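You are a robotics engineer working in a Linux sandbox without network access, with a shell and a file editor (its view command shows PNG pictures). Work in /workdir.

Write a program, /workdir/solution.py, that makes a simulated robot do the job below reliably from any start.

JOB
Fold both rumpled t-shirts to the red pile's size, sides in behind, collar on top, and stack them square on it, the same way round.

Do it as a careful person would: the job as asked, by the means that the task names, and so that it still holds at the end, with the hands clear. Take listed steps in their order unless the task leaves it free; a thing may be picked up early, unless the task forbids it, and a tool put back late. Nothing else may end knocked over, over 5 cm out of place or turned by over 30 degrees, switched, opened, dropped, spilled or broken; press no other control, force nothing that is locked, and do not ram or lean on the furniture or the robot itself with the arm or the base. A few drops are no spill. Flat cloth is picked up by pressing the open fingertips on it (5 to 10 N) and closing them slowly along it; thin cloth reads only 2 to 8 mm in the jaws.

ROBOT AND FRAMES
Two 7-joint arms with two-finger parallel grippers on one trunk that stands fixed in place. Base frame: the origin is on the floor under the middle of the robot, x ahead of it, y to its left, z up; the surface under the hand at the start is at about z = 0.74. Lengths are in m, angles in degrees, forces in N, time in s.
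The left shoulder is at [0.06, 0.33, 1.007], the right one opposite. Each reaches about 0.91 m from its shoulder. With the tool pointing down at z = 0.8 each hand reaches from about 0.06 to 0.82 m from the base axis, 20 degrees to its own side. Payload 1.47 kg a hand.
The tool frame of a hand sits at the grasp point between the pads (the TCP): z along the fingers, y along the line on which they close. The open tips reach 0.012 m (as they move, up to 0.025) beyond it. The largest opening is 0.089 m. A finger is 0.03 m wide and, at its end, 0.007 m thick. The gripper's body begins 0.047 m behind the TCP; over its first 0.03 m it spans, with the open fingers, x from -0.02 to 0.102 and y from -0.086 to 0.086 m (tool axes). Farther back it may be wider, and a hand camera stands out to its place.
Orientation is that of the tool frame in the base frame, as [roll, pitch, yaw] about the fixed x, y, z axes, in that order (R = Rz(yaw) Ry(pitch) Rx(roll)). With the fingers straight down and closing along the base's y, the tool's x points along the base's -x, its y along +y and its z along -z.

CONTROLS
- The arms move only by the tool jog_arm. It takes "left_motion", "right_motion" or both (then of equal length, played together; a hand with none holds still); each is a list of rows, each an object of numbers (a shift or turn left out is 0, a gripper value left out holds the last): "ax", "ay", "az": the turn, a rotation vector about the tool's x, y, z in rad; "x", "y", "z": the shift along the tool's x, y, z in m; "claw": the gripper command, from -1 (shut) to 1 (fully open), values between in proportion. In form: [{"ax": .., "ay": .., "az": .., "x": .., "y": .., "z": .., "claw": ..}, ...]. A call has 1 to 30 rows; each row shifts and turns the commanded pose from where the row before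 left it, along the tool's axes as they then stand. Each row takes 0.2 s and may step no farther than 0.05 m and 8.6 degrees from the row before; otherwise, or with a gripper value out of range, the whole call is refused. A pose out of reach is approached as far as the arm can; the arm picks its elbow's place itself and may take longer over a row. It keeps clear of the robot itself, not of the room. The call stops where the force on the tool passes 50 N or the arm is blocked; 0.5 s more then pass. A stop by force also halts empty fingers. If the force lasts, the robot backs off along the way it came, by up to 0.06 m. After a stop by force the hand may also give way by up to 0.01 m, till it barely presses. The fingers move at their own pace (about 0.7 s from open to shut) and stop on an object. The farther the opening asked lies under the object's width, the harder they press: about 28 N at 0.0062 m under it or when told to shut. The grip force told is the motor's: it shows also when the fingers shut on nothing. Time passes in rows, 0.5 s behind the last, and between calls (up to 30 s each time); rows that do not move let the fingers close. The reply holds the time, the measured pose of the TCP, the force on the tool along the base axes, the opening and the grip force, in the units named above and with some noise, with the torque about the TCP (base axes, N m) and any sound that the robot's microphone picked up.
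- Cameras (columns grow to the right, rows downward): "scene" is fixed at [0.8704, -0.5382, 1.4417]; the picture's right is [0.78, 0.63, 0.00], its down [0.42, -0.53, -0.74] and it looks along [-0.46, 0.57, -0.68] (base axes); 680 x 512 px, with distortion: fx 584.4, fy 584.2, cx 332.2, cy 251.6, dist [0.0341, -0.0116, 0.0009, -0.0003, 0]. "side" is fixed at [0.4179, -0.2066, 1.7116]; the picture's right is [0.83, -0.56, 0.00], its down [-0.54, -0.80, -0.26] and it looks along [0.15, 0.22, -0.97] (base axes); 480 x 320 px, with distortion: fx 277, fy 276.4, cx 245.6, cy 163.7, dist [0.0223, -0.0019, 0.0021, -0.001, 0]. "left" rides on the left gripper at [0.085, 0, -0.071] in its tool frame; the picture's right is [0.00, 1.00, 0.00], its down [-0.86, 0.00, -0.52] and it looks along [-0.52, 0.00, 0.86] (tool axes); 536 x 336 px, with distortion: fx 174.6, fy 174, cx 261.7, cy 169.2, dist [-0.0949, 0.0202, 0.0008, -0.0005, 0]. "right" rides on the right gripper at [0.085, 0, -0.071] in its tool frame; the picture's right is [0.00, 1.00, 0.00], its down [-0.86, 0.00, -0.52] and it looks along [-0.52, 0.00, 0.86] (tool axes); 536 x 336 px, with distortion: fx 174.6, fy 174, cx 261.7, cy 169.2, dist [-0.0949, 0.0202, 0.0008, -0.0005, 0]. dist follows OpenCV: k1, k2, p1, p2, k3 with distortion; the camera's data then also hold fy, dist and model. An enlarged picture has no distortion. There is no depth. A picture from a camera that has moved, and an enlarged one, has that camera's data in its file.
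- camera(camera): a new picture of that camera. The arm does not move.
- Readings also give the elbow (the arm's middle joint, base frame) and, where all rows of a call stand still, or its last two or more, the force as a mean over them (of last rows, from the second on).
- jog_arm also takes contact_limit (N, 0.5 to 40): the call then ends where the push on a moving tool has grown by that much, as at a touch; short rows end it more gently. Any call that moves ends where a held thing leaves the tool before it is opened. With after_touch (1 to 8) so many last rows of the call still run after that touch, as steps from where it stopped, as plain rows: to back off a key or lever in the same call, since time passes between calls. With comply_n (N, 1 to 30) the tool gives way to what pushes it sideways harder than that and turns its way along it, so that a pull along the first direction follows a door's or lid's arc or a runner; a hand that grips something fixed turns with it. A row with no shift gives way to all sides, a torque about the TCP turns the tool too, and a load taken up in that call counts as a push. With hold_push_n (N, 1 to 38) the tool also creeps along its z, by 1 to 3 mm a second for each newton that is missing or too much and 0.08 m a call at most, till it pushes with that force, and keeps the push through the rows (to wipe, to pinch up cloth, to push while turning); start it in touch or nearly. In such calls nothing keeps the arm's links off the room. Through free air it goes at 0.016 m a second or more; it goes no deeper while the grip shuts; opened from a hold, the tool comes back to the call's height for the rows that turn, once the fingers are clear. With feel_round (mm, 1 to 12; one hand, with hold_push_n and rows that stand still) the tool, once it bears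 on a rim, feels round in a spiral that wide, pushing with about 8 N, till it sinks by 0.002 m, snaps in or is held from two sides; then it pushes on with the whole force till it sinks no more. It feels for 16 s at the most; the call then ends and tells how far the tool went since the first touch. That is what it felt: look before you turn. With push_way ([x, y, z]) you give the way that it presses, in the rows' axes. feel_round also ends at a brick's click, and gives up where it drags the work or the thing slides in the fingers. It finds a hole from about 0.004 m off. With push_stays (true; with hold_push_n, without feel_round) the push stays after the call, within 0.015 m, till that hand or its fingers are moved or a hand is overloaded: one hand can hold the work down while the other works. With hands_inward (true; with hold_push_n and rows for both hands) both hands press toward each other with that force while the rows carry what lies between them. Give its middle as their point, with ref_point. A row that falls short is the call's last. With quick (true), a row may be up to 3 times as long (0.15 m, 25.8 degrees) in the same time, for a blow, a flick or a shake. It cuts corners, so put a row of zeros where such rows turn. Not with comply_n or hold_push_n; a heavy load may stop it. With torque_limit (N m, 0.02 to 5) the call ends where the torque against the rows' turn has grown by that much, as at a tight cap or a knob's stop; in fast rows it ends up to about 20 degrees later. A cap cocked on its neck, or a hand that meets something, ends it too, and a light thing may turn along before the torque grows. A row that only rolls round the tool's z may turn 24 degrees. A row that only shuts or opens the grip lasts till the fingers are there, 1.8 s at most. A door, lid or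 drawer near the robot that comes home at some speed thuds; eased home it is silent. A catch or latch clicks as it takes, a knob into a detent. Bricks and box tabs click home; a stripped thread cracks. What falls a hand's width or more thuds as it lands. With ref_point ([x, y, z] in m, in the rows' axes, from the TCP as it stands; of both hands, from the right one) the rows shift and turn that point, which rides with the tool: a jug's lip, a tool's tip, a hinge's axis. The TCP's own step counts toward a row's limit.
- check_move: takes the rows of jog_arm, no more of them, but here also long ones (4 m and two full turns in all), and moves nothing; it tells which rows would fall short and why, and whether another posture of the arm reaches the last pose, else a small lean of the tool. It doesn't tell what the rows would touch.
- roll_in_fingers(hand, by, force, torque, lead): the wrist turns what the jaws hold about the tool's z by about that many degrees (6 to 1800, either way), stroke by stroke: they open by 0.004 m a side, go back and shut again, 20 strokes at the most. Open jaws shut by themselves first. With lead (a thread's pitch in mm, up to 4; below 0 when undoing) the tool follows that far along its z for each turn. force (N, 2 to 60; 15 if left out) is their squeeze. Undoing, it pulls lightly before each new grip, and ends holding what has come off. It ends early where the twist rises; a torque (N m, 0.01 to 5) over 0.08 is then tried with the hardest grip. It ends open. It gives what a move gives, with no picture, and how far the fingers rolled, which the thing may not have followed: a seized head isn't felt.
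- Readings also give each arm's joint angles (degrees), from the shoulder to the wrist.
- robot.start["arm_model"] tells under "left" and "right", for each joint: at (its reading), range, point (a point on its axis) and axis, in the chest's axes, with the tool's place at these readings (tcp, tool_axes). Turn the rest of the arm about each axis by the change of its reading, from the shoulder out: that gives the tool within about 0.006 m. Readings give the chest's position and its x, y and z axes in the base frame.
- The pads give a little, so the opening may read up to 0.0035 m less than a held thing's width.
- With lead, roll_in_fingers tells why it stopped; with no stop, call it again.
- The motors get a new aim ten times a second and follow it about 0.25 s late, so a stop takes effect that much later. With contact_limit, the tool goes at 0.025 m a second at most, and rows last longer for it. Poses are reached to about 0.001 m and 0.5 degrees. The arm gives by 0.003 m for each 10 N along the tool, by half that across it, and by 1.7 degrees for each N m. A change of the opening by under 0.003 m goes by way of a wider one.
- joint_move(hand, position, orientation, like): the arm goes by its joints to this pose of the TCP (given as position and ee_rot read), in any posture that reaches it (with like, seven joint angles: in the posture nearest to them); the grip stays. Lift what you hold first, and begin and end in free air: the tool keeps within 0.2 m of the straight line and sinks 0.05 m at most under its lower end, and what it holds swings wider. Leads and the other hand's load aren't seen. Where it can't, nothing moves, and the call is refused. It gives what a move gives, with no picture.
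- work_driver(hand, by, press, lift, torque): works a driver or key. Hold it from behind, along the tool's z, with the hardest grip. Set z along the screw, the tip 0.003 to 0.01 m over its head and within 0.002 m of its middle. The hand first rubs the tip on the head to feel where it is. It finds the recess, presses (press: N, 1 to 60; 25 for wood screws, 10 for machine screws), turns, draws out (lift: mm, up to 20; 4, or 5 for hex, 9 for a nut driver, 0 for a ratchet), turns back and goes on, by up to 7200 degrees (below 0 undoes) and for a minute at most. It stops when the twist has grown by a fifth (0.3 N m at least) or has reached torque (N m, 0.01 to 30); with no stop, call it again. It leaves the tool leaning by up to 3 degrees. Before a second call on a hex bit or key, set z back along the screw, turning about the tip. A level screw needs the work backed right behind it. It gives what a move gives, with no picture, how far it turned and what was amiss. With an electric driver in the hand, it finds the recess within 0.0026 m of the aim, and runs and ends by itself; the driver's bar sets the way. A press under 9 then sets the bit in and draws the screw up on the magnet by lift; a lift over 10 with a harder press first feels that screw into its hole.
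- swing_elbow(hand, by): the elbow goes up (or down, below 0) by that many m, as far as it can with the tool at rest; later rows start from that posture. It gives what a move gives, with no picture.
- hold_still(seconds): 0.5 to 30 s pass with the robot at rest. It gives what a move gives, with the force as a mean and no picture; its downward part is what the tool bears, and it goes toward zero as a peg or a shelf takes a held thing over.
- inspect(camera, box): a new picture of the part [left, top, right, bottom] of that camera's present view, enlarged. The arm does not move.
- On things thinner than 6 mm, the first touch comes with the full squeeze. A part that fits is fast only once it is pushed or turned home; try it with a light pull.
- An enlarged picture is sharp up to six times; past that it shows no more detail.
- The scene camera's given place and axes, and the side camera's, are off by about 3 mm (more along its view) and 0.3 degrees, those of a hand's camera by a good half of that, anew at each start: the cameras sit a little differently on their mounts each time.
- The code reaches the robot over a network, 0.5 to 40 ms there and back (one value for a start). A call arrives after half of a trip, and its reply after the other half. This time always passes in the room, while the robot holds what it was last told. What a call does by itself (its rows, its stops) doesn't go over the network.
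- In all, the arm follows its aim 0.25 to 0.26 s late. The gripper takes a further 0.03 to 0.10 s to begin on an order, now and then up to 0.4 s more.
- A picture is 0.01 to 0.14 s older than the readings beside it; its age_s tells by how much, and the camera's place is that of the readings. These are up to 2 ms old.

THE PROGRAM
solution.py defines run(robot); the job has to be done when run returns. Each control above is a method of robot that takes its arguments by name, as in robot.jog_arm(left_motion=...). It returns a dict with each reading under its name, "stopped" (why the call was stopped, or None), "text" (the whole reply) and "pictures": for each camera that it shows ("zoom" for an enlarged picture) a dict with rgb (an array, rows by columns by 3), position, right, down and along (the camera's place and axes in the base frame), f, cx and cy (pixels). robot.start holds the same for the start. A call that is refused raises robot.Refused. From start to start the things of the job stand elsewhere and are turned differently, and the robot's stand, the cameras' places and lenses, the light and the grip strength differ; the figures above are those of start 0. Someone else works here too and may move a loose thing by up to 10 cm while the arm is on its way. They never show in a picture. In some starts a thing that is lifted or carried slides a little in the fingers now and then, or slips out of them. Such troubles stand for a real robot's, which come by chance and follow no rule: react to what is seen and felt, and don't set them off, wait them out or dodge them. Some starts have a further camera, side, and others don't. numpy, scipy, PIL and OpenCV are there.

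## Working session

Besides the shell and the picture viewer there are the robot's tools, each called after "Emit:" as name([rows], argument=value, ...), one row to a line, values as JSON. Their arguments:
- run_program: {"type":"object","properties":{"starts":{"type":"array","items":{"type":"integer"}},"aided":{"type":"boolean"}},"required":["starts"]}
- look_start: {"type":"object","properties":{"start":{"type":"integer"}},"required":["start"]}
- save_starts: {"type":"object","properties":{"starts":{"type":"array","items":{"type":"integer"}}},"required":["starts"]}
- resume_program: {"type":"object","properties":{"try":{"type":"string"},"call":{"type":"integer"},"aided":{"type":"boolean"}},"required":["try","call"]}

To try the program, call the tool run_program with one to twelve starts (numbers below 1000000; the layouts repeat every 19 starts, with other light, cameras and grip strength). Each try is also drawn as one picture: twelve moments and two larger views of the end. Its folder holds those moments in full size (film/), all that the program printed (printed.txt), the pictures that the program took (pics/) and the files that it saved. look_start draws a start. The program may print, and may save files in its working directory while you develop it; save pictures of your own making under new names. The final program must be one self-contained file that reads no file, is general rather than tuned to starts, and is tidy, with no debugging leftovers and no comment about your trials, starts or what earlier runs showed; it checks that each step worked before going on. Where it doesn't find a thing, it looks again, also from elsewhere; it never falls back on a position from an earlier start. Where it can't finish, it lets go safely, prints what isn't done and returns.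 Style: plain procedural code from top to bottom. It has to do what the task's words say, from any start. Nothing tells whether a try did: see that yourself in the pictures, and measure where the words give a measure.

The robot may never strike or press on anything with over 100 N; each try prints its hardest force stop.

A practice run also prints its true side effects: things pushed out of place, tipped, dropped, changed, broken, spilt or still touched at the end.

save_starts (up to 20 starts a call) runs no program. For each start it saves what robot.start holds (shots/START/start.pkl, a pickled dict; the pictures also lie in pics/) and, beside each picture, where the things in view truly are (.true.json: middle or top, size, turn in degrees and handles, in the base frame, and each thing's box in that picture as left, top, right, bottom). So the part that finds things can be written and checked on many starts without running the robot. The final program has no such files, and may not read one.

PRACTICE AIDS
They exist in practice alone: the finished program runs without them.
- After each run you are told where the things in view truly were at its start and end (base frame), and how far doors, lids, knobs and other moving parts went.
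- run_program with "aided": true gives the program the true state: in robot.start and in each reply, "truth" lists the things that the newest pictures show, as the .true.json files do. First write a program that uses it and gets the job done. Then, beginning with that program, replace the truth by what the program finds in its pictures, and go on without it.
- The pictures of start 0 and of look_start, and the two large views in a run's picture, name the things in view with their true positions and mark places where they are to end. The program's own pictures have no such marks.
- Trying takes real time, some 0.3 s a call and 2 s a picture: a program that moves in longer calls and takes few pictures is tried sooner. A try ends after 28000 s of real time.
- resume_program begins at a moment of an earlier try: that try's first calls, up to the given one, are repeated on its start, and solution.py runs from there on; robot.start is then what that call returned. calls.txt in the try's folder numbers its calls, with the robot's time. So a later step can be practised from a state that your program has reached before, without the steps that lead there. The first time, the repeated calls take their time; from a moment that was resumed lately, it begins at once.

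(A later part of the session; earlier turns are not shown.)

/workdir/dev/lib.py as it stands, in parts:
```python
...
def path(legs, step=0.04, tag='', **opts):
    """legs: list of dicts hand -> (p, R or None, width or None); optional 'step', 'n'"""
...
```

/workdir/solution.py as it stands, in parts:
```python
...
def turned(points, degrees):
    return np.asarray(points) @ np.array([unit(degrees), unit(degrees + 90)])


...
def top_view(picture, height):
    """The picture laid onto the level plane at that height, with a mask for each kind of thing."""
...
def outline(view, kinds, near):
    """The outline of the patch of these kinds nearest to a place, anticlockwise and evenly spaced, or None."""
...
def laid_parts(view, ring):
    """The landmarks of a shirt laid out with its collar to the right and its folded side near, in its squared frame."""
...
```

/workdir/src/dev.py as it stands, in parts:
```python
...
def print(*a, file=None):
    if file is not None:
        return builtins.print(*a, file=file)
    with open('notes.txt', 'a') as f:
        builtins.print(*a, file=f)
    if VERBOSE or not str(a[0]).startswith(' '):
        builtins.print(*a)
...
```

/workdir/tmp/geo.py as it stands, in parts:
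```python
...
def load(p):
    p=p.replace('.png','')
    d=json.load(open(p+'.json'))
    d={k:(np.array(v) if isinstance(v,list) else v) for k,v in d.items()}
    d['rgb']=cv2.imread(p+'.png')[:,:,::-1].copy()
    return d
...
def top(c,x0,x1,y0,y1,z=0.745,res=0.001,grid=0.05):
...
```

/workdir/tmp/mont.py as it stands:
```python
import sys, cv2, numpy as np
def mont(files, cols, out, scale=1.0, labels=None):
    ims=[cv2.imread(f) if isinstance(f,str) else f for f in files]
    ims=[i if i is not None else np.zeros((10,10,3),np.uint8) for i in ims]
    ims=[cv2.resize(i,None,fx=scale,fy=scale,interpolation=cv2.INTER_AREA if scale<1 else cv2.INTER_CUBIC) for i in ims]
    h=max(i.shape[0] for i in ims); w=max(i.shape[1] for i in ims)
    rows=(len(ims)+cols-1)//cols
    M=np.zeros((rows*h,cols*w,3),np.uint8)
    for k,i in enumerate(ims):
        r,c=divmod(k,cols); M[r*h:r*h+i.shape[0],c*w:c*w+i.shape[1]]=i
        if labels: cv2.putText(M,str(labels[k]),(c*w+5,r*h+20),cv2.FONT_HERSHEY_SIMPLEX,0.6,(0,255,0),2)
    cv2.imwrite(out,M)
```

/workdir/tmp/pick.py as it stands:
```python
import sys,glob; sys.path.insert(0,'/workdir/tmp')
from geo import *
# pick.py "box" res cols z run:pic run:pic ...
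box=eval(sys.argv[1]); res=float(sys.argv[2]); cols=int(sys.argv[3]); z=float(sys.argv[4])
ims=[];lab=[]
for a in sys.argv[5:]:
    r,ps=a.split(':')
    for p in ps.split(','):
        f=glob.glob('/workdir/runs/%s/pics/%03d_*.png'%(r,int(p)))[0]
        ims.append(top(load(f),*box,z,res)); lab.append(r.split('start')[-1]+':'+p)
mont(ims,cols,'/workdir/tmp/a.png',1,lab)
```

```bash
cd /workdir; for s in 827229 947899 327665; do echo == $s; grep -nE "pile|drift|stacked" runs/035_start$s/notes.txt | tail -24 | cut -c1-140; done; for s in 916905 102237; do echo == $s; grep -B4 -A4 "missed" runs/035_start$s/notes.txt | cut -c1-200; done
```

```text
== 827229
60:   drift right [ 0.57  -0.399] [ 0.     -0.0015] match 1.00
64:   pile [ 0.5  -0.58] 1.8 expected [ 0.499 -0.58 ]
65:   drift right [ 0.504 -0.682] [0.     0.0015] match 1.00
66:   pile [ 0.487 -0.347] 4.8 expected [ 0.49 -0.35]
67:   drift right [ 0.595 -0.166] [0.0015 0.0015] match 0.98
70:   stacked yellow [-0.111 -0.099] [0.11  0.095] middle [-0.001  0.   ]
71:   drift right [ 0.368 -0.347] [0.0015 0.    ] match 0.99
72:   pile [ 0.524 -0.344] 5.8 expected [ 0.516 -0.347]
73:   drift right [ 0.527 -0.241] [-0.0225  0.0285] match 0.96
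74:Sliding the pile: the pile has moved.
75:   pile [ 0.524 -0.345] 5.8 expected [ 0.524 -0.344]
76:   drift right [ 0.527 -0.242] [-0.0225  0.0285] match 0.95
77:Sliding the pile: the pile has moved.
78:   pile [ 0.523 -0.345] 5.8 expected [ 0.524 -0.345]
79:   drift right [ 0.526 -0.242] [-0.0225  0.03  ] match 0.95
80:Sliding the pile: the pile has moved.
81:   pile [ 0.524 -0.344] 5.8 expected [ 0.523 -0.345]
82:   drift right [ 0.527 -0.241] [-0.0225  0.0285] match 0.95
83:Sliding the pile: the pile has moved.
84:   pile [ 0.524 -0.345] 5.8 expected [ 0.524 -0.344]
85:   drift right [ 0.527 -0.242] [-0.0225  0.0285] match 0.94
86:Sliding the pile: the pile has moved.
87:   pile [ 0.524 -0.345] 5.8 expected [ 0.524 -0.345]
88:Not done: putting the pile back in its place (the pile would not slide into place).
== 947899
62:   drift right [ 0.55  -0.398] [0.0015 0.    ] match 0.99
66:   pile [ 0.5   -0.584] 3.7 expected [ 0.5   -0.583]
67:   drift right [ 0.505 -0.686] [0. 0.] match 1.00
68:   pile [ 0.493 -0.357] 5.7 expected [ 0.49  -0.356]
69:   drift right [ 0.563 -0.177] [0.0045 0.0015] match 0.97
72:   stacked yellow [-0.11  -0.099] [0.106 0.093] middle [ 0.    -0.001]
73:   drift right [ 0.613 -0.357] [0.0195 0.0015] match 0.98
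74:   pile [ 0.412 -0.362] 10.7 expected [ 0.415 -0.357]
75:   drift right [ 0.411 -0.258] [-0.0075  0.0315] match 0.94
76:Sliding the pile: the pile has moved.
77:   pile [ 0.412 -0.363] 10.7 expected [ 0.412 -0.362]
78:   drift right [ 0.41  -0.259] [-0.006   0.0315] match 0.94
79:Sliding the pile: the pile has moved.
80:   pile [ 0.412 -0.362] 10.7 expected [ 0.412 -0.363]
81:   drift right [ 0.41  -0.258] [-0.006   0.0315] match 0.94
82:Sliding the pile: the pile has moved.
83:   pile [ 0.412 -0.362] 10.7 expected [ 0.412 -0.362]
84:   drift right [ 0.41  -0.258] [-0.006   0.0315] match 0.94
85:Sliding the pile: the pile has moved.
86:   pile [ 0.412 -0.362] 10.7 expected [ 0.412 -0.362]
87:   drift right [ 0.41  -0.258] [-0.009   0.0315] match 0.94
88:Sliding the pile: the pile has moved.
89:   pile [ 0.411 -0.362] 10.7 expected [ 0.412 -0.362]
90:Not done: putting the pile back in its place (the pile would not slide into place).
== 327665
49:   drift left [0.596 0.193] [-0.0015 -0.0015] match 0.94
56:   drift right [ 0.735 -0.312] [ 0.     -0.0015] match 0.99
61:   drift right [ 0.556 -0.396] [ 0.0015 -0.0015] match 0.99
65:   pile [ 0.474 -0.625] 3.7 expected [ 0.474 -0.625]
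66:   drift right [ 0.469 -0.727] [0. 0.] match 1.00
67:   pile [ 0.481 -0.345] 4.7 expected [ 0.49  -0.347]
68:   drift right [ 0.58  -0.161] [0. 0.] match 0.95
71:   stacked yellow [-0.115 -0.089] [0.106 0.095] middle [-0.006  0.004]
72:   drift right [ 0.601 -0.345] [0.0285 0.021 ] match 0.85
73:Sliding the pile: the pile has moved.
74:   pile [ 0.481 -0.345] 4.7 expected [ 0.481 -0.345]
75:   drift right [ 0.601 -0.345] [ 0.036 -0.009] match 0.85
76:Sliding the pile: the pile has moved.
77:   pile [ 0.481 -0.345] 4.7 expected [ 0.481 -0.345]
78:   drift right [ 0.601 -0.345] [ 0.036  -0.0075] match 0.84
79:Sliding the pile: the pile has moved.
80:   pile [ 0.481 -0.344] 4.7 expected [ 0.481 -0.345]
81:   drift right [ 0.6   -0.344] [ 0.036 -0.009] match 0.83
82:Sliding the pile: the pile has moved.
83:   pile [ 0.481 -0.345] 4.7 expected [ 0.481 -0.344]
84:   drift right [ 0.601 -0.344] [ 0.03   -0.0285] match 0.82
85:   pile [ 0.413 -0.344] 5.7 expected [ 0.418 -0.345]
86:   drift right [ 0.411 -0.242] [-0.0075  0.027 ] match 0.94
87:   pile [ 0.422 -0.625] 3.7 expected [ 0.418 -0.624]
== 916905
   laid: turn -0.0 length 0.454 width 0.257 near 0.405 hem 0.031 tips [[0.031, 0.003], [0.133, 0.0]] cuff [0.321 0.118] up False neat True
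   drift right [ 0.718 -0.295] [0.003 0.   ] match 0.98
   pressed [(0.0022, 6.3), (0.0023, 4.3)]
   widths [0.0, 0.002]
Folding the side of the cream shirt: the left hand missed the cloth.
   size cream [0.326 0.45 ] fill 0.76
   neckline 0.47
   far side: slants 0.009 -0.002 cuff 0.069 True
   laid: turn -1.4 length 0.450 width 0.255 near 0.418 hem 0.045 tips [[0.033, 0.002], [0.136, 0.0]] cuff [0.324 0.114] up False neat True
   drift right [ 0.728 -0.299] [ 0.003  -0.0015] match 0.99
   pressed [(0.0022, 4.1), (0.002, 4.3)]
   widths [0.0003, 0.002]
Folding the side of the cream shirt: the left hand missed the cloth.
   size cream [0.327 0.448] fill 0.76
   neckline 0.49
   far side: slants 0.009 0.000 cuff 0.069 True
   laid: turn -1.5 length 0.448 width 0.256 near 0.428 hem 0.047 tips [[0.035, 0.0], [0.137, 0.0]] cuff [0.325 0.114] up False neat True
== 102237
   laid: turn -1.0 length 0.454 width 0.254 near 0.407 hem 0.038 tips [[0.027, 0.003], [0.131, 0.0]] cuff [0.319 0.117] up False neat True
   drift right [ 0.714 -0.301] [0.003 0.   ] match 0.99
   pressed [(0.002, 5.1), (0.0022, 4.7)]
   widths [0.0007, 0.0018]
Folding the side of the cream shirt: the left hand missed the cloth.
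   size cream [0.326 0.45 ] fill 0.75
   neckline 0.44
   far side: slants 0.007 -0.001 cuff 0.068 True
   laid: turn -1.6 length 0.450 width 0.255 near 0.416 hem 0.044 tips [[0.028, 0.002], [0.134, 0.0]] cuff [0.323 0.114] up False neat True
```

```bash
cd /workdir && grep -nE "pile|stacked|size" runs/035_start947899/notes.txt | head -24 | cut -c1-140; ls runs/035_start947899/pics/*zoom.png | xargs -n1 basename | tr '\n' ' '; echo; ls runs/035_start916905/pics/*.png | xargs -n1 basename | head -40 | tr '\n' ' '; echo; for r in runs/03[135]*; do echo -n "${r##*start} "; grep -A3 "neat True" $r/notes.txt | grep -E "widths|laid" | sed 's/.*width \(0\.[0-9]*\) near.*/W\1/' | tr '\n' ' '; grep -B1 "neat True" $r/notes.txt | grep slants | cut -c20-32 | tr '\n' ' '; echo; done
```

```text
28:   size cream [0.17  0.449] fill 0.91
32:   size cream [0.178 0.219] fill 0.93
33:   pile [ 0.415 -0.581] 2.7 expected [ 0.416 -0.581]
35:   pile [ 0.465 -0.372] 5.7 expected [ 0.49  -0.374]
37:   pile [ 0.497 -0.372] 6.7 expected [ 0.49  -0.374]
41:   stacked cream [-0.12  -0.096] [0.12  0.092] middle [-0.003 -0.002]
43:   pile [ 0.5   -0.583] 3.7 expected [ 0.497 -0.581]
61:   size yellow [0.182 0.443] fill 0.84
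65:   size yellow [0.183 0.215] fill 0.89
66:   pile [ 0.5   -0.584] 3.7 expected [ 0.5   -0.583]
68:   pile [ 0.493 -0.357] 5.7 expected [ 0.49  -0.356]
72:   stacked yellow [-0.11  -0.099] [0.106 0.093] middle [ 0.    -0.001]
74:   pile [ 0.412 -0.362] 10.7 expected [ 0.415 -0.357]
76:Sliding the pile: the pile has moved.
77:   pile [ 0.412 -0.363] 10.7 expected [ 0.412 -0.362]
79:Sliding the pile: the pile has moved.
80:   pile [ 0.412 -0.362] 10.7 expected [ 0.412 -0.363]
82:Sliding the pile: the pile has moved.
83:   pile [ 0.412 -0.362] 10.7 expected [ 0.412 -0.362]
85:Sliding the pile: the pile has moved.
86:   pile [ 0.412 -0.362] 10.7 expected [ 0.412 -0.362]
88:Sliding the pile: the pile has moved.
89:   pile [ 0.411 -0.362] 10.7 expected [ 0.412 -0.362]
90:Not done: putting the pile back in its place (the pile would not slide into place).
011_zoom.png 017_zoom.png 025_zoom.png 061_zoom.png 085_zoom.png 102_zoom.png 119_zoom.png 122_zoom.png 133_zoom.png 143_zoom.png 146_zoom.png 170_zoom.png 181_zoom.png 187_zoom.png 192_zoom.png 223_zoom.png 240_zoom.png 255_zoom.png 258_zoom.png 268_zoom.png 271_zoom.png 288_zoom.png 298_zoom.png 308_zoom.png 318_zoom.png 329_zoom.png 339_zoom.png 350_zoom.png 
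000_left.png 000_right.png 000_scene.png 000_side.png 005_right.png 007_right.png 008_zoom.png 012_left.png 013_zoom.png 016_right.png 017_zoom.png 021_left.png 033_right.png 046_scene.png 051_right.png 052_zoom.png 056_right.png 070_scene.png 075_right.png 076_zoom.png 080_right.png 097_right.png 098_zoom.png 102_right.png 117_right.png 118_zoom.png 122_right.png 135_right.png 136_zoom.png 139_right.png 151_right.png 152_zoom.png 154_right.png 155_zoom.png 158_right.png 165_right.png 166_zoom.png 168_right.png 169_zoom.png 172_right.png 
100034 W0.242    widths [0.0024, 0.002] W0.253    widths [0.0025, 0.0024]  0.002 0.001   0.002 0.001  
10023 W0.254    widths [0.002, 0.0018] W0.249    widths [0.0026, 0.0023]  0.011 0.004   -0.000 0.001 
1010 W0.254    widths [0.0026, 0.0021] W0.248    widths [0.0023, 0.0024]  0.002 0.000   0.001 -0.000 
200026 
300024 W0.252    widths [0.0022, 0.002] W0.253    widths [0.0024, 0.0022]  0.004 -0.002  0.000 0.002  
400007 W0.254    widths [0.0015, 0.0026] W0.254    widths [0.0024, 0.0021]  0.009 -0.002  -0.001 0.003 
500013 W0.249    widths [0.0022, 0.0018] W0.249    widths [0.0024, 0.0025]  0.007 -0.001  0.002 -0.002 
5024 W0.249    widths [0.0022, 0.0024] W0.249    widths [0.0023, 0.0024]  0.004 -0.001  0.001 0.001  
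600016 W0.255    widths [0.0022, 0.0018] W0.251    widths [0.0024, 0.0027]  0.005 -0.004  -0.000 0.003 
700023 W0.254    widths [0.0023, 0.0024] W0.265    widths [0.0022, 0.0028]  0.002 -0.001  0.006 -0.001 
800015 W0.246    widths [0.0024, 0.0021] W0.258    widths [0.0009, 0.0024]  0.003 -0.002  0.000 -0.001 
900013 W0.250    widths [0.0024, 0.0018] W0.250    widths [0.0024, 0.0026]  0.004 -0.001  0.002 0.000  
312016 W0.232  0.012 -0.003 
319961 W0.251    widths [0.0024, 0.0024] W0.250    widths [0.0024, 0.0025]  0.004 -0.001  -0.001 0.001 
38012 W0.258    widths [0.0023, 0.002] W0.254    widths [0.0026, 0.0017]  0.006 -0.002  -0.001 0.003 
448327 W0.238    widths [0.0025, 0.0023] W0.252    widths [0.0024, 0.0025]  0.006 0.002   -0.001 0.002 
581701 W0.248    widths [0.0022, 0.0027] W0.253    widths [0.0025, 0.0024]  0.002 0.001   0.001 0.001  
661895 W0.253    widths [0.0025, 0.0023] W0.260    widths [0.0023, 0.002]  0.005 -0.002  -0.001 0.003 
777531 W0.247    widths [0.0024, 0.0023] W0.252    widths [0.0022, 0.0026]  0.005 -0.002  -0.001 0.003 
810007 W0.246    widths [0.0023, 0.0025] W0.253    widths [0.0026, 0.0024]  0.005 -0.001  0.001 0.002  
813796 W0.258    widths [0.0021, 0.0023] W0.253    widths [0.0025, 0.0018]  0.008 -0.004  0.001 0.002  
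861635 W0.246    widths [0.0023, 0.0018] W0.250    widths [0.0024, 0.0018]  0.004 -0.002  0.000 0.003  
923196 W0.252    widths [0.0024, 0.0019] W0.249    widths [0.0025, 0.0026]  0.006 -0.002  -0.000 0.002 
925549 W0.248    widths [0.0024, 0.0024] W0.252    widths [0.0022, 0.002]  0.004 -0.002  0.001 0.000  
102237 W0.268 W0.254    widths [0.0007, 0.0018] W0.255    widths [0.0016, 0.0022] W0.257    widths [0.0025, 0.0026]  0.000 0.005   0.009 -0.003  0.007 -0.001  0.001 0.000  
183160 W0.271 W0.255    widths [0.0025, 0.0018] W0.255    widths [0.0026, 0.002]  0.002 0.002   0.007 -0.002  -0.001 0.001 
2460 W0.250    widths [0.0023, 0.0026] W0.252    widths [0.0022, 0.003]  0.002 -0.002  0.002 -0.000 
327665 W0.246    widths [0.0027, 0.0024] W0.252    widths [0.0024, 0.0025]  0.007 -0.004  0.001 0.001  
47753 W0.239    widths [0.0026, 0.0023] W0.255    widths [0.0025, 0.0022]  0.002 0.002   0.002 0.000  
587457 W0.242    widths [0.0022, 0.0018] W0.257    widths [0.0025, 0.0023]  0.000 0.005   -0.000 0.001 
605866 W0.240    widths [0.0023, 0.0024] W0.267    widths [0.0025, 0.002]  0.005 0.005   0.003 0.000  
716412 W0.255    widths [0.0023, 0.0018] W0.255    widths [0.0025, 0.0018]  0.008 -0.002  -0.000 0.002 
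732179 W0.250    widths [0.0024, 0.0024] W0.253    widths [0.0025, 0.0024]  0.004 0.003   0.000 0.002  
827229 W0.252    widths [0.0029, 0.0028] W0.258    widths [0.0025, 0.0025]  0.007 0.000   0.000 0.002  
916905 W0.264 W0.257    widths [0.0, 0.002] W0.255    widths [0.0003, 0.002] W0.256    widths [0.0015, 0.0021] W0.250    widths [0.0026, 0.0026]  0.000 0.003   0.007 -0.003  0.009 -0.002  0.009 0.000   0.000 0.002  
947899 W0.251    widths [0.0024, 0.0022] W0.251    widths [0.0024, 0.0024]  0.002 -0.004  0.001 0.002  xargs: basename: terminated by signal 13
```

```bash
cd /workdir && python3 - <<'E'
import sys,glob; sys.path.insert(0,'/workdir/tmp'); sys.path.insert(0,'/workdir')
from geo import *
import solution as S
S.print=lambda *a,**k:None
ims=[];lab=[]
def corner(r,n):
    p=load(glob.glob('runs/035_start%s/pics/%03d_*.png'%(r,n))[0]); v=S.top_view(p,0.006); ring=S.outline(v,('cream',),(0.55,-0.2)); P=S.laid_parts(v,ring)
    c=S.turned(P['hem_corner'],P['turn']); b=(c[0]-.1,c[0]+.04,c[1]-.11,c[1]+.03); im=top(p,*b,0.746,0.0004,0.05)
    X=lambda q:(int((b[3]-q[1])/0.0004),int((b[1]-q[0])/0.0004))
    g=c+[-0.003,-0.018]
    for sx in(-1,1): cv2.rectangle(im,X(g+[sx*0.015,-0.015]),X(g+[sx*0.022,0.015]),(0,0,255),1)
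    ims.append(im); lab.append('%s:%d'%(r,n))
for n in (76,98,118): corner('916905',n)
corner('947899',85)
z=sorted(glob.glob('runs/035_start102237/pics/*zoom.png')); corner('102237',int(z[4][-12:-9]))
for n,c,h in ((146,(0.5,-0.08),0.016),(170,(0.5,-0.372),0.06),(288,(0.49,-0.357),0.078),(298,(0.41,-0.36),0.078)):
    ims.append(top(load('runs/035_start947899/pics/%03d_zoom'%n),c[0]-.14,c[0]+.14,c[1]-.14,c[1]+.14,0.74+h,0.0008)); lab.append(str(n))
ims.append(cv2.imread(sorted(glob.glob('runs/035_start947899/pics/*right.png'))[-3])[:,90:440]); lab.append('hover')
mont(ims,5,'/workdir/tmp/a.png',1,lab)
E
```

```text
(no output)
```

View /workdir/tmp/a.png

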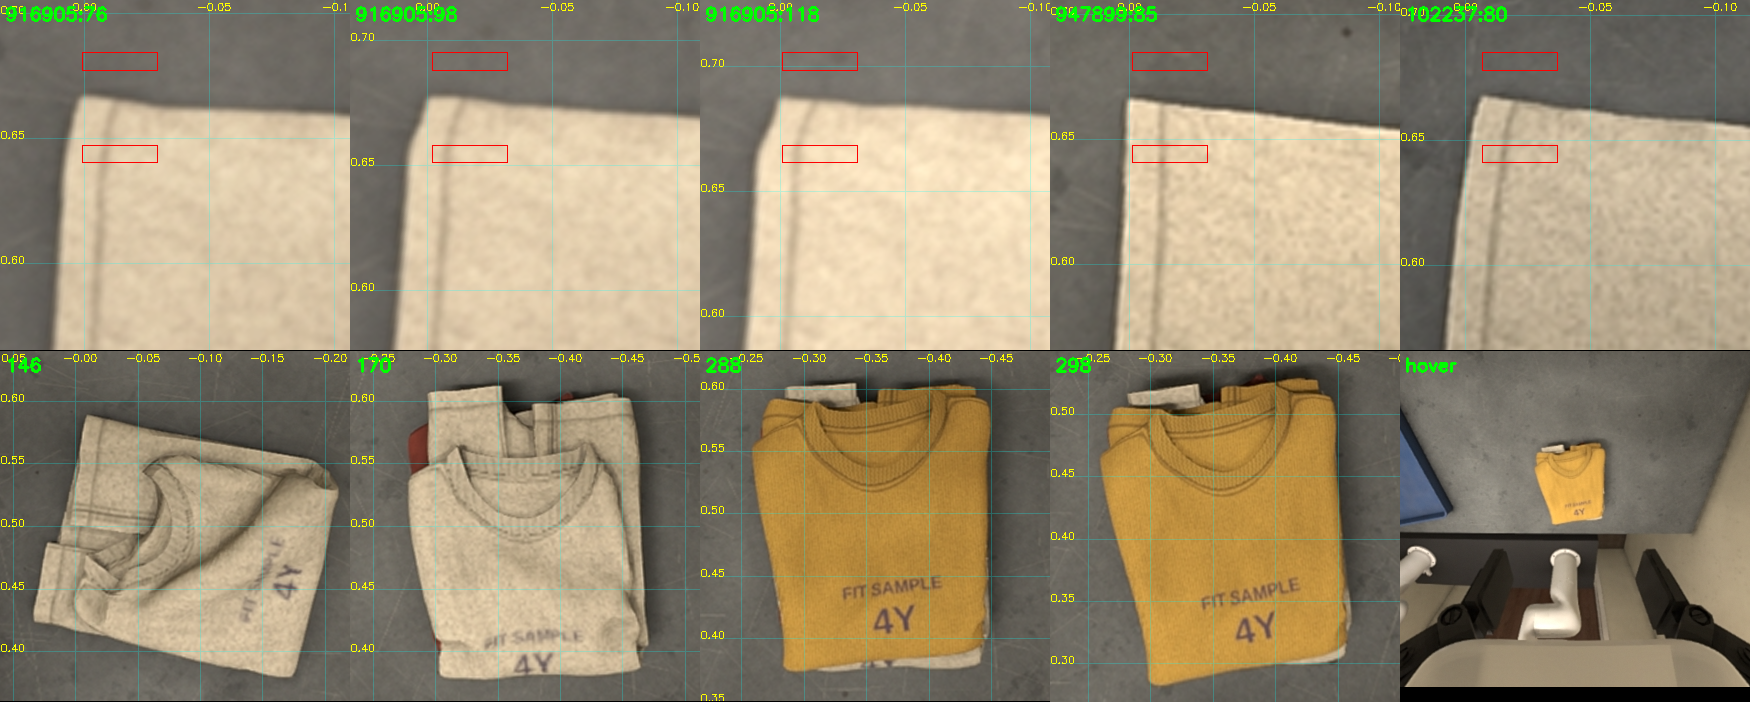

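```bash
cd /workdir && python3 tmp/pick.py "(0.3,0.68,-0.5,0.08)" 0.0013 3 0.755 035_start947899:102,118,121,132,142,145 && awk '/^(jog|joint|camera|inspect|hold)/{n++} {print}' runs/035_start947899/log.txt | grep -n "" | sed -n '215,330p' | cut -c1-170; sed -n '28,41p' runs/035_start947899/notes.txt
```

```text
215:    r [0.544, -0.403, 0.06, -1.903, -0.137, 1.906] F=[-1.3, 0.5, 0.3] w=0.0402 q=[-7, 16, -2, 122, 4, 42, -10]
216:jog_arm 2 t=131.8 real=1165
217:    l [0.422, -0.396, 0.012, -46.957, 21.711, -23.509] F=[-0.6, 0.2, 1.0] w=0.0397 q=[61, 64, 7, 61, -32, 27, 40]
218:    r [0.544, -0.404, 0.011, -1.902, -0.02, 2.402] F=[0.7, -0.1, 0.3] w=0.0402 q=[-8, 22, -2, 124, 5, 35, -12]
219:jog_arm 3 t=133.0 real=1184
220:    l [0.423, -0.397, 0.005, -46.642, 22.443, -23.508] F=[-1.3, 0.7, 4.2] w=0.0397 q=[61, 65, 6, 60, -32, 26, 41]
221:    r [0.545, -0.403, 0.003, -1.893, 0.463, 1.886] F=[0.4, 0.2, 3.3] w=0.0402 q=[-7, 22, -2, 124, 5, 34, -11]
222:jog_arm 1 t=133.7 real=1199
223:    l [0.423, -0.397, 0.005, -46.742, 22.402, -23.547] F=[-1.8, -0.4, 5.2] w=0.0397 q=[61, 65, 6, 60, -32, 26, 41]
224:    r [0.545, -0.404, 0.003, -1.793, 0.459, 1.887] F=[-0.2, 1.5, 5.1] w=0.0402 q=[-8, 23, -2, 124, 5, 34, -11]
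225:jog_arm 1 t=135.0 real=1225
226:    l [0.424, -0.396, 0.006, -46.712, 22.684, -23.693] F=[1.9, -0.4, 3.7] w=0.0032 q=[61, 65, 6, 60, -32, 26, 41]
227:    r [0.546, -0.403, 0.004, -1.993, 0.469, 1.985] F=[-0.6, 1.3, 3.1] w=0.0014 q=[-8, 22, -2, 124, 5, 34, -11]
228:jog_arm 1 t=135.9 real=1240
229:    l [0.421, -0.396, 0.014, -46.5, 22.096, -23.285] F=[0.1, -0.3, 0.1] w=0.0032 q=[61, 64, 6, 61, -32, 27, 41]
230:    r [0.543, -0.405, 0.012, -1.995, 0.366, 1.888] F=[0.4, 0.5, -1.1] w=0.0013 q=[-8, 21, -2, 124, 5, 35, -11]
231:jog_arm 28 t=142.0 real=1332
232:    l [0.449, 0.21, 0.2, 29.8, -0.169, -10.21] F=[-0.4, 0.7, 0.2] w=0.0887 q=[-19, -15, 29, 132, 20, 62, 29]
233:    r [0.588, -0.056, 0.199, 0.401, -0.299, -0.202] F=[-0.2, 0.2, -0.2] w=0.0890 q=[21, 25, 9, 84, -4, 71, 29]
234:joint_move left t=144.1 real=1334
235:    l [0.5, 0.28, 0.29, -45.0, -0.141, -0.141] F=[1.0, 0.2, 1.3] w=0.0887 q=[8, -7, -1, 110, 0, 77, -38]
236:    r [0.589, -0.057, 0.199, 0.301, -0.298, -0.302] F=[-0.5, 0.4, 0.2] w=0.0890 q=[21, 26, 9, 84, -4, 72, 30]
237:joint_move right t=146.1 real=1336
238:    l [0.5, 0.28, 0.29, -45.0, -0.141, -0.141] F=[-0.3, 0.3, -0.6] w=0.0887 q=[8, -7, -1, 110, 0, 77, -38]
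239:    r [0.5, -0.097, 0.454, -0.015, 8.5, -0.201] F=[0.1, -0.2, 0.0] w=0.0890 q=[30, 4, 0, 71, -4, 97, 30]
240:camera right t=-1.0 real=1337
241:inspect right t=-1.0 real=1339
242:joint_move right t=148.9 real=1341
243:    l [0.5, 0.28, 0.29, -45.0, -0.141, -0.141] F=[0.2, 0.9, 0.6] w=0.0887 q=[8, -7, -1, 110, 0, 77, -38]
244:    r [0.5, -0.579, 0.456, 0.0, 0.0, -0.1] F=[0.4, 0.4, -0.2] w=0.0890 q=[-29, 18, 0, 51, 0, 111, -30]
245:camera right t=-1.0 real=1342
246:inspect right t=-1.0 real=1343
247:joint_move right t=152.1 real=1346
248:    l [0.5, 0.28, 0.29, -45.0, -0.141, -0.141] F=[-0.2, -0.6, 0.9] w=0.0887 q=[8, -7, -1, 110, 0, 77, -38]
249:    r [0.38, -0.725, 0.22, 92.621, -0.659, 7.878] F=[-0.3, -0.8, -0.6] w=0.0890 q=[-53, 13, 0, 97, 4, 77, -147]
250:camera right t=-1.0 real=1349
251:jog_arm 4 t=153.5 real=1350
252:    l [0.5, 0.28, 0.29, -45.0, -0.141, -0.141] F=[1.4, 0.4, 0.3] w=0.0887 q=[8, -7, -1, 110, 0, 77, -38]
253:    r [0.383, -0.724, 0.064, 92.678, -0.09, 8.305] F=[0.0, -0.2, 0.9] w=0.0890 q=[-53, 22, 0, 110, 6, 54, -149]
254:jog_arm 2 t=157.8 real=1354
255:    l [0.5, 0.28, 0.29, -45.0, -0.141, -0.141] F=[-0.2, 0.5, -0.1] w=0.0887 q=[8, -7, -1, 110, 0, 77, -38]
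256:    r [0.379, -0.728, -0.009, 92.693, -0.267, 7.796] F=[-1.1, -0.1, -0.1] w=0.0890 q=[-53, 30, 0, 112, 6, 44, -150]
257:jog_arm 15 t=161.3 real=1358
258:    l [0.5, 0.28, 0.29, -45.0, -0.141, -0.141] F=[-0.5, -0.4, 0.3] w=0.0887 q=[8, -7, -1, 110, 0, 77, -38]
259:    r [0.45, -0.475, -0.012, 90.214, -0.228, 7.799] F=[0.1, -1.2, 2.1] w=0.0890 q=[-33, 16, 10, 137, 8, 31, -121]
260:jog_arm 6 t=163.0 real=1361
261:    l [0.5, 0.28, 0.29, -45.0, -0.141, -0.141] F=[-1.1, -0.6, 0.0] w=0.0887 q=[8, -7, -1, 110, 0, 77, -38]
262:    r [0.457, -0.515, 0.159, 89.641, -0.547, 7.804] F=[-0.5, -0.3, -0.3] w=0.0890 q=[-36, 0, 8, 124, 8, 61, -122]
263:joint_move right t=166.0 real=1363
264:    l [0.5, 0.28, 0.29, -45.0, -0.141, -0.141] F=[0.3, 1.0, -0.5] w=0.0887 q=[8, -7, -1, 110, 0, 77, -38]
265:    r [0.5, -0.374, 0.456, -0.1, 6.7, -0.012] F=[0.4, -0.4, 0.3] w=0.0890 q=[-14, -6, 7, 83, 2, 97, -6]
266:camera right t=-1.0 real=1365
267:inspect right t=-1.0 real=1366
268:joint_move right t=168.3 real=1368
269:    l [0.5, 0.28, 0.29, -45.0, -0.141, -0.141] F=[-0.9, -0.4, 1.1] w=0.0887 q=[8, -7, -1, 110, 0, 77, -38]
270:    r [0.306, -0.371, 0.221, 5.893, 8.067, 0.733] F=[-0.3, 0.0, -0.3] w=0.0890 q=[-28, -58, 12, 157, 14, 72, -30]
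271:camera right t=-1.0 real=1370
272:jog_arm 4 t=169.8 real=1371
273:    l [0.5, 0.28, 0.29, -45.0, -0.141, -0.141] F=[0.5, 0.8, -0.2] w=0.0887 q=[8, -7, -1, 110, 0, 77, -38]
274:    r [0.305, -0.371, 0.063, 5.4, 7.666, 0.725] F=[0.3, 0.2, 0.5] w=0.0890 q=[-23, -42, 18, 177, 23, 38, -32]
275:jog_arm 2 t=173.2 real=1374
276:    l [0.5, 0.28, 0.29, -45.0, -0.141, -0.141] F=[0.3, 0.1, 0.9] w=0.0887 q=[8, -7, -1, 110, 0, 77, -38]
277:    r [0.306, -0.37, -0.01, 5.893, 8.167, 0.743] F=[-0.7, -0.2, -1.1] w=0.0890 q=[-14, -14, 14, 179, 33, 7, -39]
278:jog_arm 4 t=174.6 real=1376
279:    l [0.5, 0.28, 0.29, -45.0, -0.141, -0.141] F=[0.5, 0.7, 0.2] w=0.0887 q=[8, -7, -1, 110, 0, 77, -38]
280:    r [0.371, -0.367, -0.01, 0.162, 7.898, 0.917] F=[-0.1, -0.3, 0.0] w=0.0890 q=[-24, -2, 20, 167, 18, 8, -22]
281:jog_arm 6 t=176.3 real=1378
282:    l [0.5, 0.28, 0.29, -45.0, -0.141, -0.141] F=[0.0, 0.3, -0.3] w=0.0887 q=[8, -7, -1, 110, 0, 77, -38]
283:    r [0.334, -0.372, 0.159, -0.329, 8.106, 0.947] F=[0.8, -0.2, -0.1] w=0.0890 q=[-26, -48, 15, 163, 17, 57, -23]
284:joint_move right t=178.6 real=1380
285:    l [0.5, 0.28, 0.29, -45.0, -0.141, -0.141] F=[-0.1, 0.0, -0.2] w=0.0887 q=[8, -7, -1, 110, 0, 77, -38]
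286:    r [0.501, -0.373, 0.455, 0.1, 6.5, 0.011] F=[-0.3, 0.3, 0.2] w=0.0890 q=[-7, -6, 1, 83, 1, 97, -6]
287:camera right t=-1.0 real=1382
288:inspect right t=-1.0 real=1383
289:joint_move right t=180.2 real=1384
290:    l [0.5, 0.28, 0.29, -45.0, -0.141, -0.141] F=[-0.4, 0.5, 0.1] w=0.0887 q=[8, -7, -1, 110, 0, 77, -38]
291:    r [0.5, -0.09, 0.455, -0.2, 5.9, -0.021] F=[0.0, 0.3, -0.1] w=0.0890 q=[31, 8, -1, 65, -3, 101, 30]
292:camera right t=-1.0 real=1386
293:inspect right t=-1.0 real=1387
294:joint_move right t=182.1 real=1389
295:    l [0.5, 0.28, 0.29, -45.0, -0.141, -0.141] F=[-0.2, 0.2, -0.3] w=0.0887 q=[8, -7, -1, 110, 0, 77, -38]
296:    r [0.535, -0.201, 0.133, -13.5, -0.148, 0.241] F=[0.0, -0.4, -0.1] w=0.0890 q=[21, 9, -6, 118, 2, 53, 27]
297:joint_move left t=185.2 real=1391
298:    l [0.396, -0.168, 0.102, -13.479, 23.264, -5.479] F=[-0.2, 0.4, 0.4] w=0.0887 q=[49, 21, 13, 112, -38, 37, 76]
299:    r [0.535, -0.201, 0.133, -13.5, -0.051, 0.218] F=[0.6, 0.1, -0.3] w=0.0890 q=[21, 9, -6, 118, 2, 53, 28]
300:camera right t=-1.0 real=1393
301:jog_arm 2 t=186.4 real=1397
302:    l [0.4, -0.16, 0.061, -13.579, 23.254, -5.52] F=[-0.1, 1.3, -1.0] w=0.0496 q=[48, 25, 13, 113, -44, 32, 81]
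303:    r [0.538, -0.195, 0.064, -13.5, -0.047, -0.194] F=[0.1, 0.0, 0.7] w=0.0495 q=[18, 16, -2, 121, 0, 43, 29]
304:jog_arm 2 t=188.9 real=1439
305:    l [0.399, -0.162, 0.014, -13.479, 23.361, -5.503] F=[-0.3, -0.3, 0.1] w=0.0496 q=[50, 31, 9, 112, -50, 28, 87]
306:    r [0.54, -0.195, 0.015, -13.5, 0.051, -0.218] F=[-1.2, -1.0, 0.3] w=0.0499 q=[18, 22, -2, 122, 1, 36, 29]
307:jog_arm 3 t=190.2 real=1479
308:    l [0.399, -0.162, 0.003, -12.885, 23.312, -5.719] F=[-0.3, -0.9, 1.7] w=0.0496 q=[51, 32, 8, 112, -51, 27, 89]
309:    r [0.54, -0.193, 0.007, -13.099, 0.331, 0.539] F=[-0.1, 0.6, 5.9] w=0.0505 q=[17, 23, -1, 123, 2, 34, 28]
310:jog_arm 1 t=190.9 real=1502
311:    l [0.399, -0.162, 0.002, -12.985, 23.302, -5.759] F=[0.0, -0.2, 2.0] w=0.0496 q=[51, 32, 8, 112, -52, 27, 89]
312:    r [0.54, -0.193, 0.007, -13.099, 0.353, 0.636] F=[0.6, 0.1, 5.6] w=0.0505 q=[17, 23, -1, 123, 2, 34, 28]
313:jog_arm 1 t=191.6 real=1523
314:    l [0.399, -0.161, 0.001, -12.964, 23.423, -5.682] F=[-0.5, -0.2, 2.4] w=0.0496 q=[51, 32, 8, 112, -52, 26, 89]
315:    r [0.54, -0.193, 0.007, -13.099, 0.353, 0.636] F=[0.4, 0.0, 5.9] w=0.0505 q=[17, 23, -1, 123, 2, 34, 28]
316:jog_arm 1 t=192.4 real=1546
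317:    l [0.399, -0.162, 0.001, -13.043, 23.533, -5.645] F=[0.3, -0.2, 3.7] w=0.0499 q=[51, 33, 8, 112, -52, 26, 89]
318:    r [0.54, -0.193, 0.007, -13.099, 0.353, 0.636] F=[-0.2, 1.0, 6.1] w=0.0505 q=[17, 23, -1, 123, 2, 34, 28]
319:jog_arm 1 t=193.1 real=1566
320:    l [0.4, -0.161, 0.0, -13.022, 23.654, -5.567] F=[-1.6, 0.3, 6.7] w=0.0505 q=[51, 33, 8, 112, -52, 26, 90]
321:    r [0.54, -0.193, 0.007, -13.099, 0.353, 0.636] F=[0.3, 1.1, 6.0] w=0.0505 q=[17, 23, -1, 123, 2, 34, 28]
322:jog_arm 1 t=194.6 real=1625
323:    l [0.4, -0.162, 0.002, -12.943, 23.738, -5.648] F=[0.3, 0.6, 6.8] w=0.0067 q=[51, 33, 8, 112, -52, 27, 89]
324:    r [0.539, -0.193, 0.009, -13.199, 0.234, 0.561] F=[-0.2, -0.3, 6.9] w=0.0076 q=[17, 23, -1, 122, 2, 34, 28]
325:hold_still None t=195.6 real=1661
326:hold_still None t=196.7 real=1704
327:hold_still None t=197.7 real=1738
328:jog_arm 1 t=198.4 real=1759
329:    l [0.4, -0.161, 0.009, -12.921, 23.469, -5.481] F=[0.7, -0.7, 1.1] w=0.0067 q=[50, 32, 8, 112, -51, 27, 88]
330:    r [0.537, -0.194, 0.015, -13.1, 0.091, 0.39] F=[0.3, -0.2, 1.0] w=0.0076 q=[17, 22, -1, 123, 1, 36, 28]
   size cream [0.17  0.449] fill 0.91
   drift right [ 0.543 -0.404] [0.0015 0.    ] match 0.99
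   pressed [(0.0049, 5.2), (0.0028, 5.1)]
   widths [0.0032, 0.0013]
   size cream [0.178 0.219] fill 0.93
   pile [ 0.415 -0.581] 2.7 expected [ 0.416 -0.581]
   drift right [ 0.378 -0.685] [ 0.     -0.0015] match 0.99
   pile [ 0.465 -0.372] 5.7 expected [ 0.49  -0.374]
   drift right [ 0.345 -0.366] [-0.0045 -0.0015] match 0.99
   pile [ 0.497 -0.372] 6.7 expected [ 0.49  -0.374]
   drift right [ 0.535 -0.201] [0.003 0.006] match 0.99
   pressed [(0.0004, 6.7), (0.0073, 6.0)]
   widths [0.0067, 0.0076]
   stacked cream [-0.12  -0.096] [0.12  0.092] middle [-0.003 -0.002]
```

View /workdir/tmp/a.png

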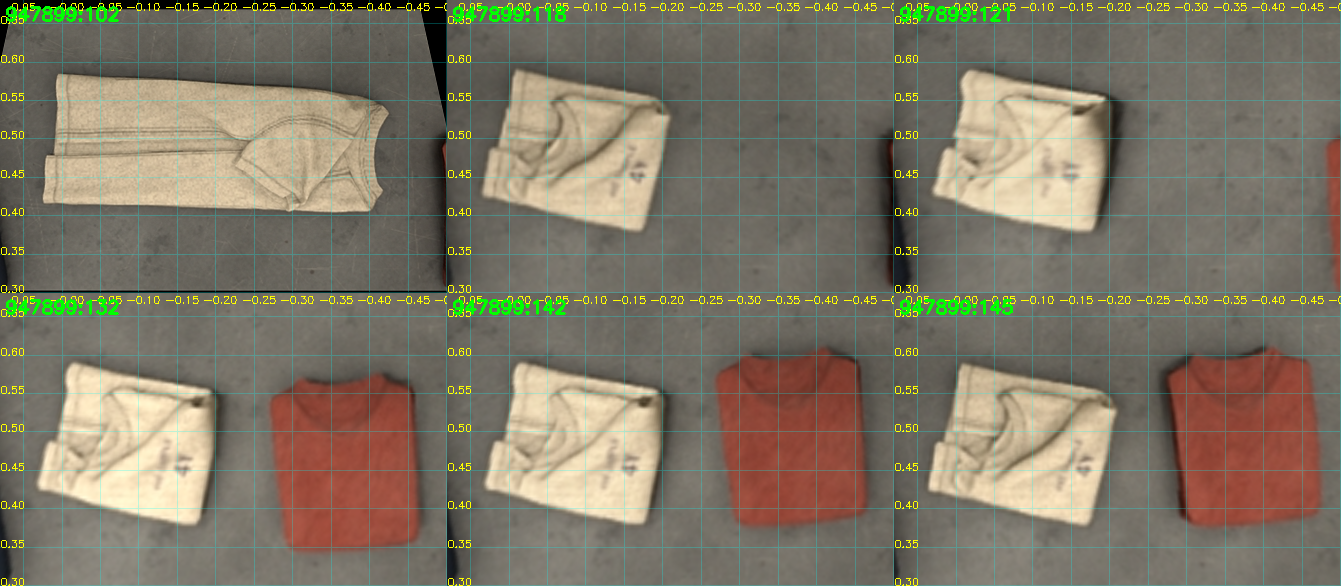

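```bash
cd /workdir && cat > tmp/wid.py <<'E'
import sys,glob,re
rows={k:[] for k in('far','half','pick')}
for pat in sys.argv[1:]:
  for r in sorted(glob.glob('/workdir/runs/'+pat)):
    N=open(r+'/notes.txt').read().split('\n'); st=None; nm=''
    for i,l in enumerate(N):
        if 'laid:' in l: st='far'
        if l.startswith('  hang'): st=None; nm=l.split()[1][0]
        if l.startswith('   size'): st='half' if float(l.split('[')[1].split()[1].strip(']'))>0.35 else 'pick'
        if l.startswith('   widths') and st:
            w=eval(l[10:]); nxt=[x for x in N[i:] if x.startswith(('   size','   stacked'))]
            rows[st].append((w,nm,r.split('start')[-1],N[i-1][11:],nxt[0][3:] if nxt else ''))
for k in rows:
    print('==',k,len(rows[k]))
    for h in (0,1):
        print(' hand',h,' '.join('%d'%round(x[0][h]*1e4) for x in sorted(rows[k],key=lambda x:x[0][h])))
        for x in sorted(rows[k],key=lambda x:x[0][h])[:5]: print('     ',x)
E
python3 tmp/wid.py '03[135]*'; python3 tmp/ba.py cream '035*716412' '035*102237' '035*605866' '035*327665' '035*47753' '035*916905'
```

```text
== far 71
 hand 0 0 3 7 9 15 15 16 20 21 22 22 22 22 22 22 22 22 22 22 23 23 23 23 23 23 23 23 23 23 24 24 24 24 24 24 24 24 24 24 24 24 24 24 24 24 24 24 24 25 25 25 25 25 25 25 25 25 25 25 25 25 25 26 26 26 26 26 26 26 27 29
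      ([0.0, 0.002], 'c', '916905', '[(0.0022, 6.3), (0.0023, 4.3)]', 'size cream [0.326 0.45 ] fill 0.76')
      ([0.0003, 0.002], 'c', '916905', '[(0.0022, 4.1), (0.002, 4.3)]', 'size cream [0.327 0.448] fill 0.76')
      ([0.0007, 0.0018], 'c', '102237', '[(0.002, 5.1), (0.0022, 4.7)]', 'size cream [0.326 0.45 ] fill 0.75')
      ([0.0009, 0.0024], 'y', '800015', '[(0.0022, 5.2), (0.0023, 4.3)]', 'size yellow [0.187 0.443] fill 0.88')
      ([0.0015, 0.0026], 'c', '400007', '[(0.0027, 4.5), (0.0024, 4.2)]', 'size cream [0.179 0.452] fill 0.89')
 hand 1 17 18 18 18 18 18 18 18 18 18 18 18 18 19 20 20 20 20 20 20 20 20 20 21 21 21 21 22 22 22 22 23 23 23 23 23 23 23 24 24 24 24 24 24 24 24 24 24 24 24 24 24 24 25 25 25 25 25 25 26 26 26 26 26 26 26 27 27 28 28 30
      ([0.0026, 0.0017], 'y', '38012', '[(0.0022, 4.9), (0.0025, 4.1)]', 'size yellow [0.179 0.442] fill 0.92')
      ([0.002, 0.0018], 'c', '10023', '[(0.0022, 4.7), (0.0022, 4.9)]', 'size cream [0.18  0.448] fill 0.91')
      ([0.0022, 0.0018], 'c', '500013', '[(0.0021, 4.1), (0.0022, 4.1)]', 'size cream [0.176 0.449] fill 0.89')
      ([0.0022, 0.0018], 'c', '600016', '[(0.0022, 4.3), (0.0021, 5.0)]', 'size cream [0.176 0.451] fill 0.91')
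      ([0.0024, 0.0018], 'c', '900013', '[(0.0022, 6.8), (0.0022, 5.5)]', 'size cream [0.176 0.448] fill 0.93')
== half 68
 hand 0 28 30 30 30 30 31 31 31 31 31 31 31 32 32 32 32 32 32 32 32 32 33 33 33 33 33 33 33 33 34 34 34 34 34 34 35 35 35 35 35 36 36 36 36 36 36 36 37 37 37 37 37 37 37 37 37 37 37 37 37 37 38 38 38 38 39 40 44
      ([0.0028, 0.0034], 'y', '827229', '[(0.0044, 4.8), (0.0026, 5.6)]', 'size yellow [0.182 0.219] fill 0.88')
      ([0.003, 0.0039], 'c', '300024', '[(0.0049, 4.9), (0.0022, 4.0)]', 'size cream [0.188 0.213] fill 0.90')
      ([0.003, 0.0038], 'c', '700023', '[(0.0057, 5.7), (0.0022, 5.4)]', 'size cream [0.186 0.214] fill 0.93')
      ([0.003, 0.0044], 'y', '587457', '[(0.0052, 4.6), (0.0021, 4.8)]', 'size yellow [0.2   0.219] fill 0.85')
      ([0.003, 0.0033], 'y', '947899', '[(0.0046, 5.3), (0.0027, 4.5)]', 'size yellow [0.183 0.215] fill 0.89')
 hand 1 13 18 28 28 29 29 29 29 29 30 31 32 33 33 33 34 34 34 34 35 35 35 36 36 36 36 36 36 36 37 37 37 37 37 37 37 38 38 38 38 39 39 39 39 39 40 40 40 40 41 41 41 41 42 42 42 43 43 43 43 43 44 44 45 47 49 52 62
      ([0.0032, 0.0013], 'c', '947899', '[(0.0049, 5.2), (0.0028, 5.1)]', 'size cream [0.178 0.219] fill 0.93')
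      ([0.0037, 0.0018], 'c', '100034', '[(0.0055, 4.1), (0.0022, 4.2)]', 'size cream [0.179 0.217] fill 0.91')
      ([0.0033, 0.0028], 'y', '500013', '[(0.005, 4.2), (0.0021, 5.1)]', 'size yellow [0.179 0.218] fill 0.90')
      ([0.0037, 0.0028], 'c', '605866', '[(0.0047, 4.3), (0.0021, 5.6)]', 'size cream [0.192 0.214] fill 0.92')
      ([0.0037, 0.0029], 'c', '1010', '[(0.0046, 4.9), (0.0033, 4.1)]', 'size cream [0.174 0.206] fill 0.93')
== pick 67
 hand 0 51 52 54 56 57 57 58 59 59 60 61 61 61 61 61 62 62 62 62 62 63 63 63 64 64 64 64 64 65 65 65 66 66 67 67 67 67 67 67 67 67 68 68 69 69 69 70 71 71 71 72 72 72 72 72 72 72 73 73 74 74 75 76 76 76 79 80
      ([0.0051, 0.0066], 'c', '661895', '[(0.0048, 5.7), (0.0058, 4.6)]', 'stacked cream [-0.103 -0.099] [0.125 0.095] middle [0.009 0.001]')
      ([0.0052, 0.0069], 'c', '2460', '[(0.002, 6.1), (0.0054, 4.2)]', 'stacked cream [-0.113 -0.093] [0.109 0.103] middle [-0.004  0.004]')
      ([0.0054, 0.0079], 'c', '900013', '[(0.0059, 5.3), (0.0062, 4.0)]', 'stacked cream [-0.111 -0.106] [0.116 0.101] middle [0.001 0.   ]')
      ([0.0056, 0.0065], 'c', '1010', '[(0.0024, 4.2), (0.0057, 4.6)]', 'stacked cream [-0.103 -0.098] [0.108 0.094] middle [0.004 0.002]')
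      ([0.0057, 0.0063], 'c', '600016', '[(0.0036, 4.2), (0.0051, 6.0)]', 'stacked cream [-0.105 -0.097] [0.119 0.101] middle [0.006 0.003]')
 hand 1 59 59 60 61 61 63 64 65 65 65 65 66 66 66 66 66 66 66 67 67 67 68 68 68 68 68 68 68 69 69 69 69 69 69 69 69 69 69 69 70 71 71 72 72 72 73 73 73 73 75 76 76 76 77 77 78 78 79 79 79 80 80 80 81 81 83 85
      ([0.0072, 0.0059], 'c', '800015', '[(0.0054, 4.5), (0.0062, 4.1)]', 'stacked cream [-0.109 -0.094] [0.114 0.106] middle [0.005 0.009]')
      ([0.0059, 0.0059], 'y', '47753', '[(0.0013, 4.4), (0.005, 4.7)]', 'stacked yellow [-0.101 -0.09 ] [0.118 0.105] middle [0.011 0.004]')
      ([0.0059, 0.006], 'y', '605866', '[(0.0024, 4.0), (0.0051, 4.5)]', 'stacked yellow [-0.102 -0.097] [0.117 0.098] middle [0.007 0.002]')
      ([0.0076, 0.0061], 'y', '300024', '[(0.0058, 5.8), (0.005, 5.1)]', 'stacked yellow [-0.102 -0.093] [0.117 0.102] middle [0.006 0.007]')
      ([0.0064, 0.0061], 'y', '102237', '[(0.0031, 4.3), (0.0058, 5.2)]', 'stacked yellow [-0.104 -0.098] [0.116 0.095] middle [0.007 0.002]')
```

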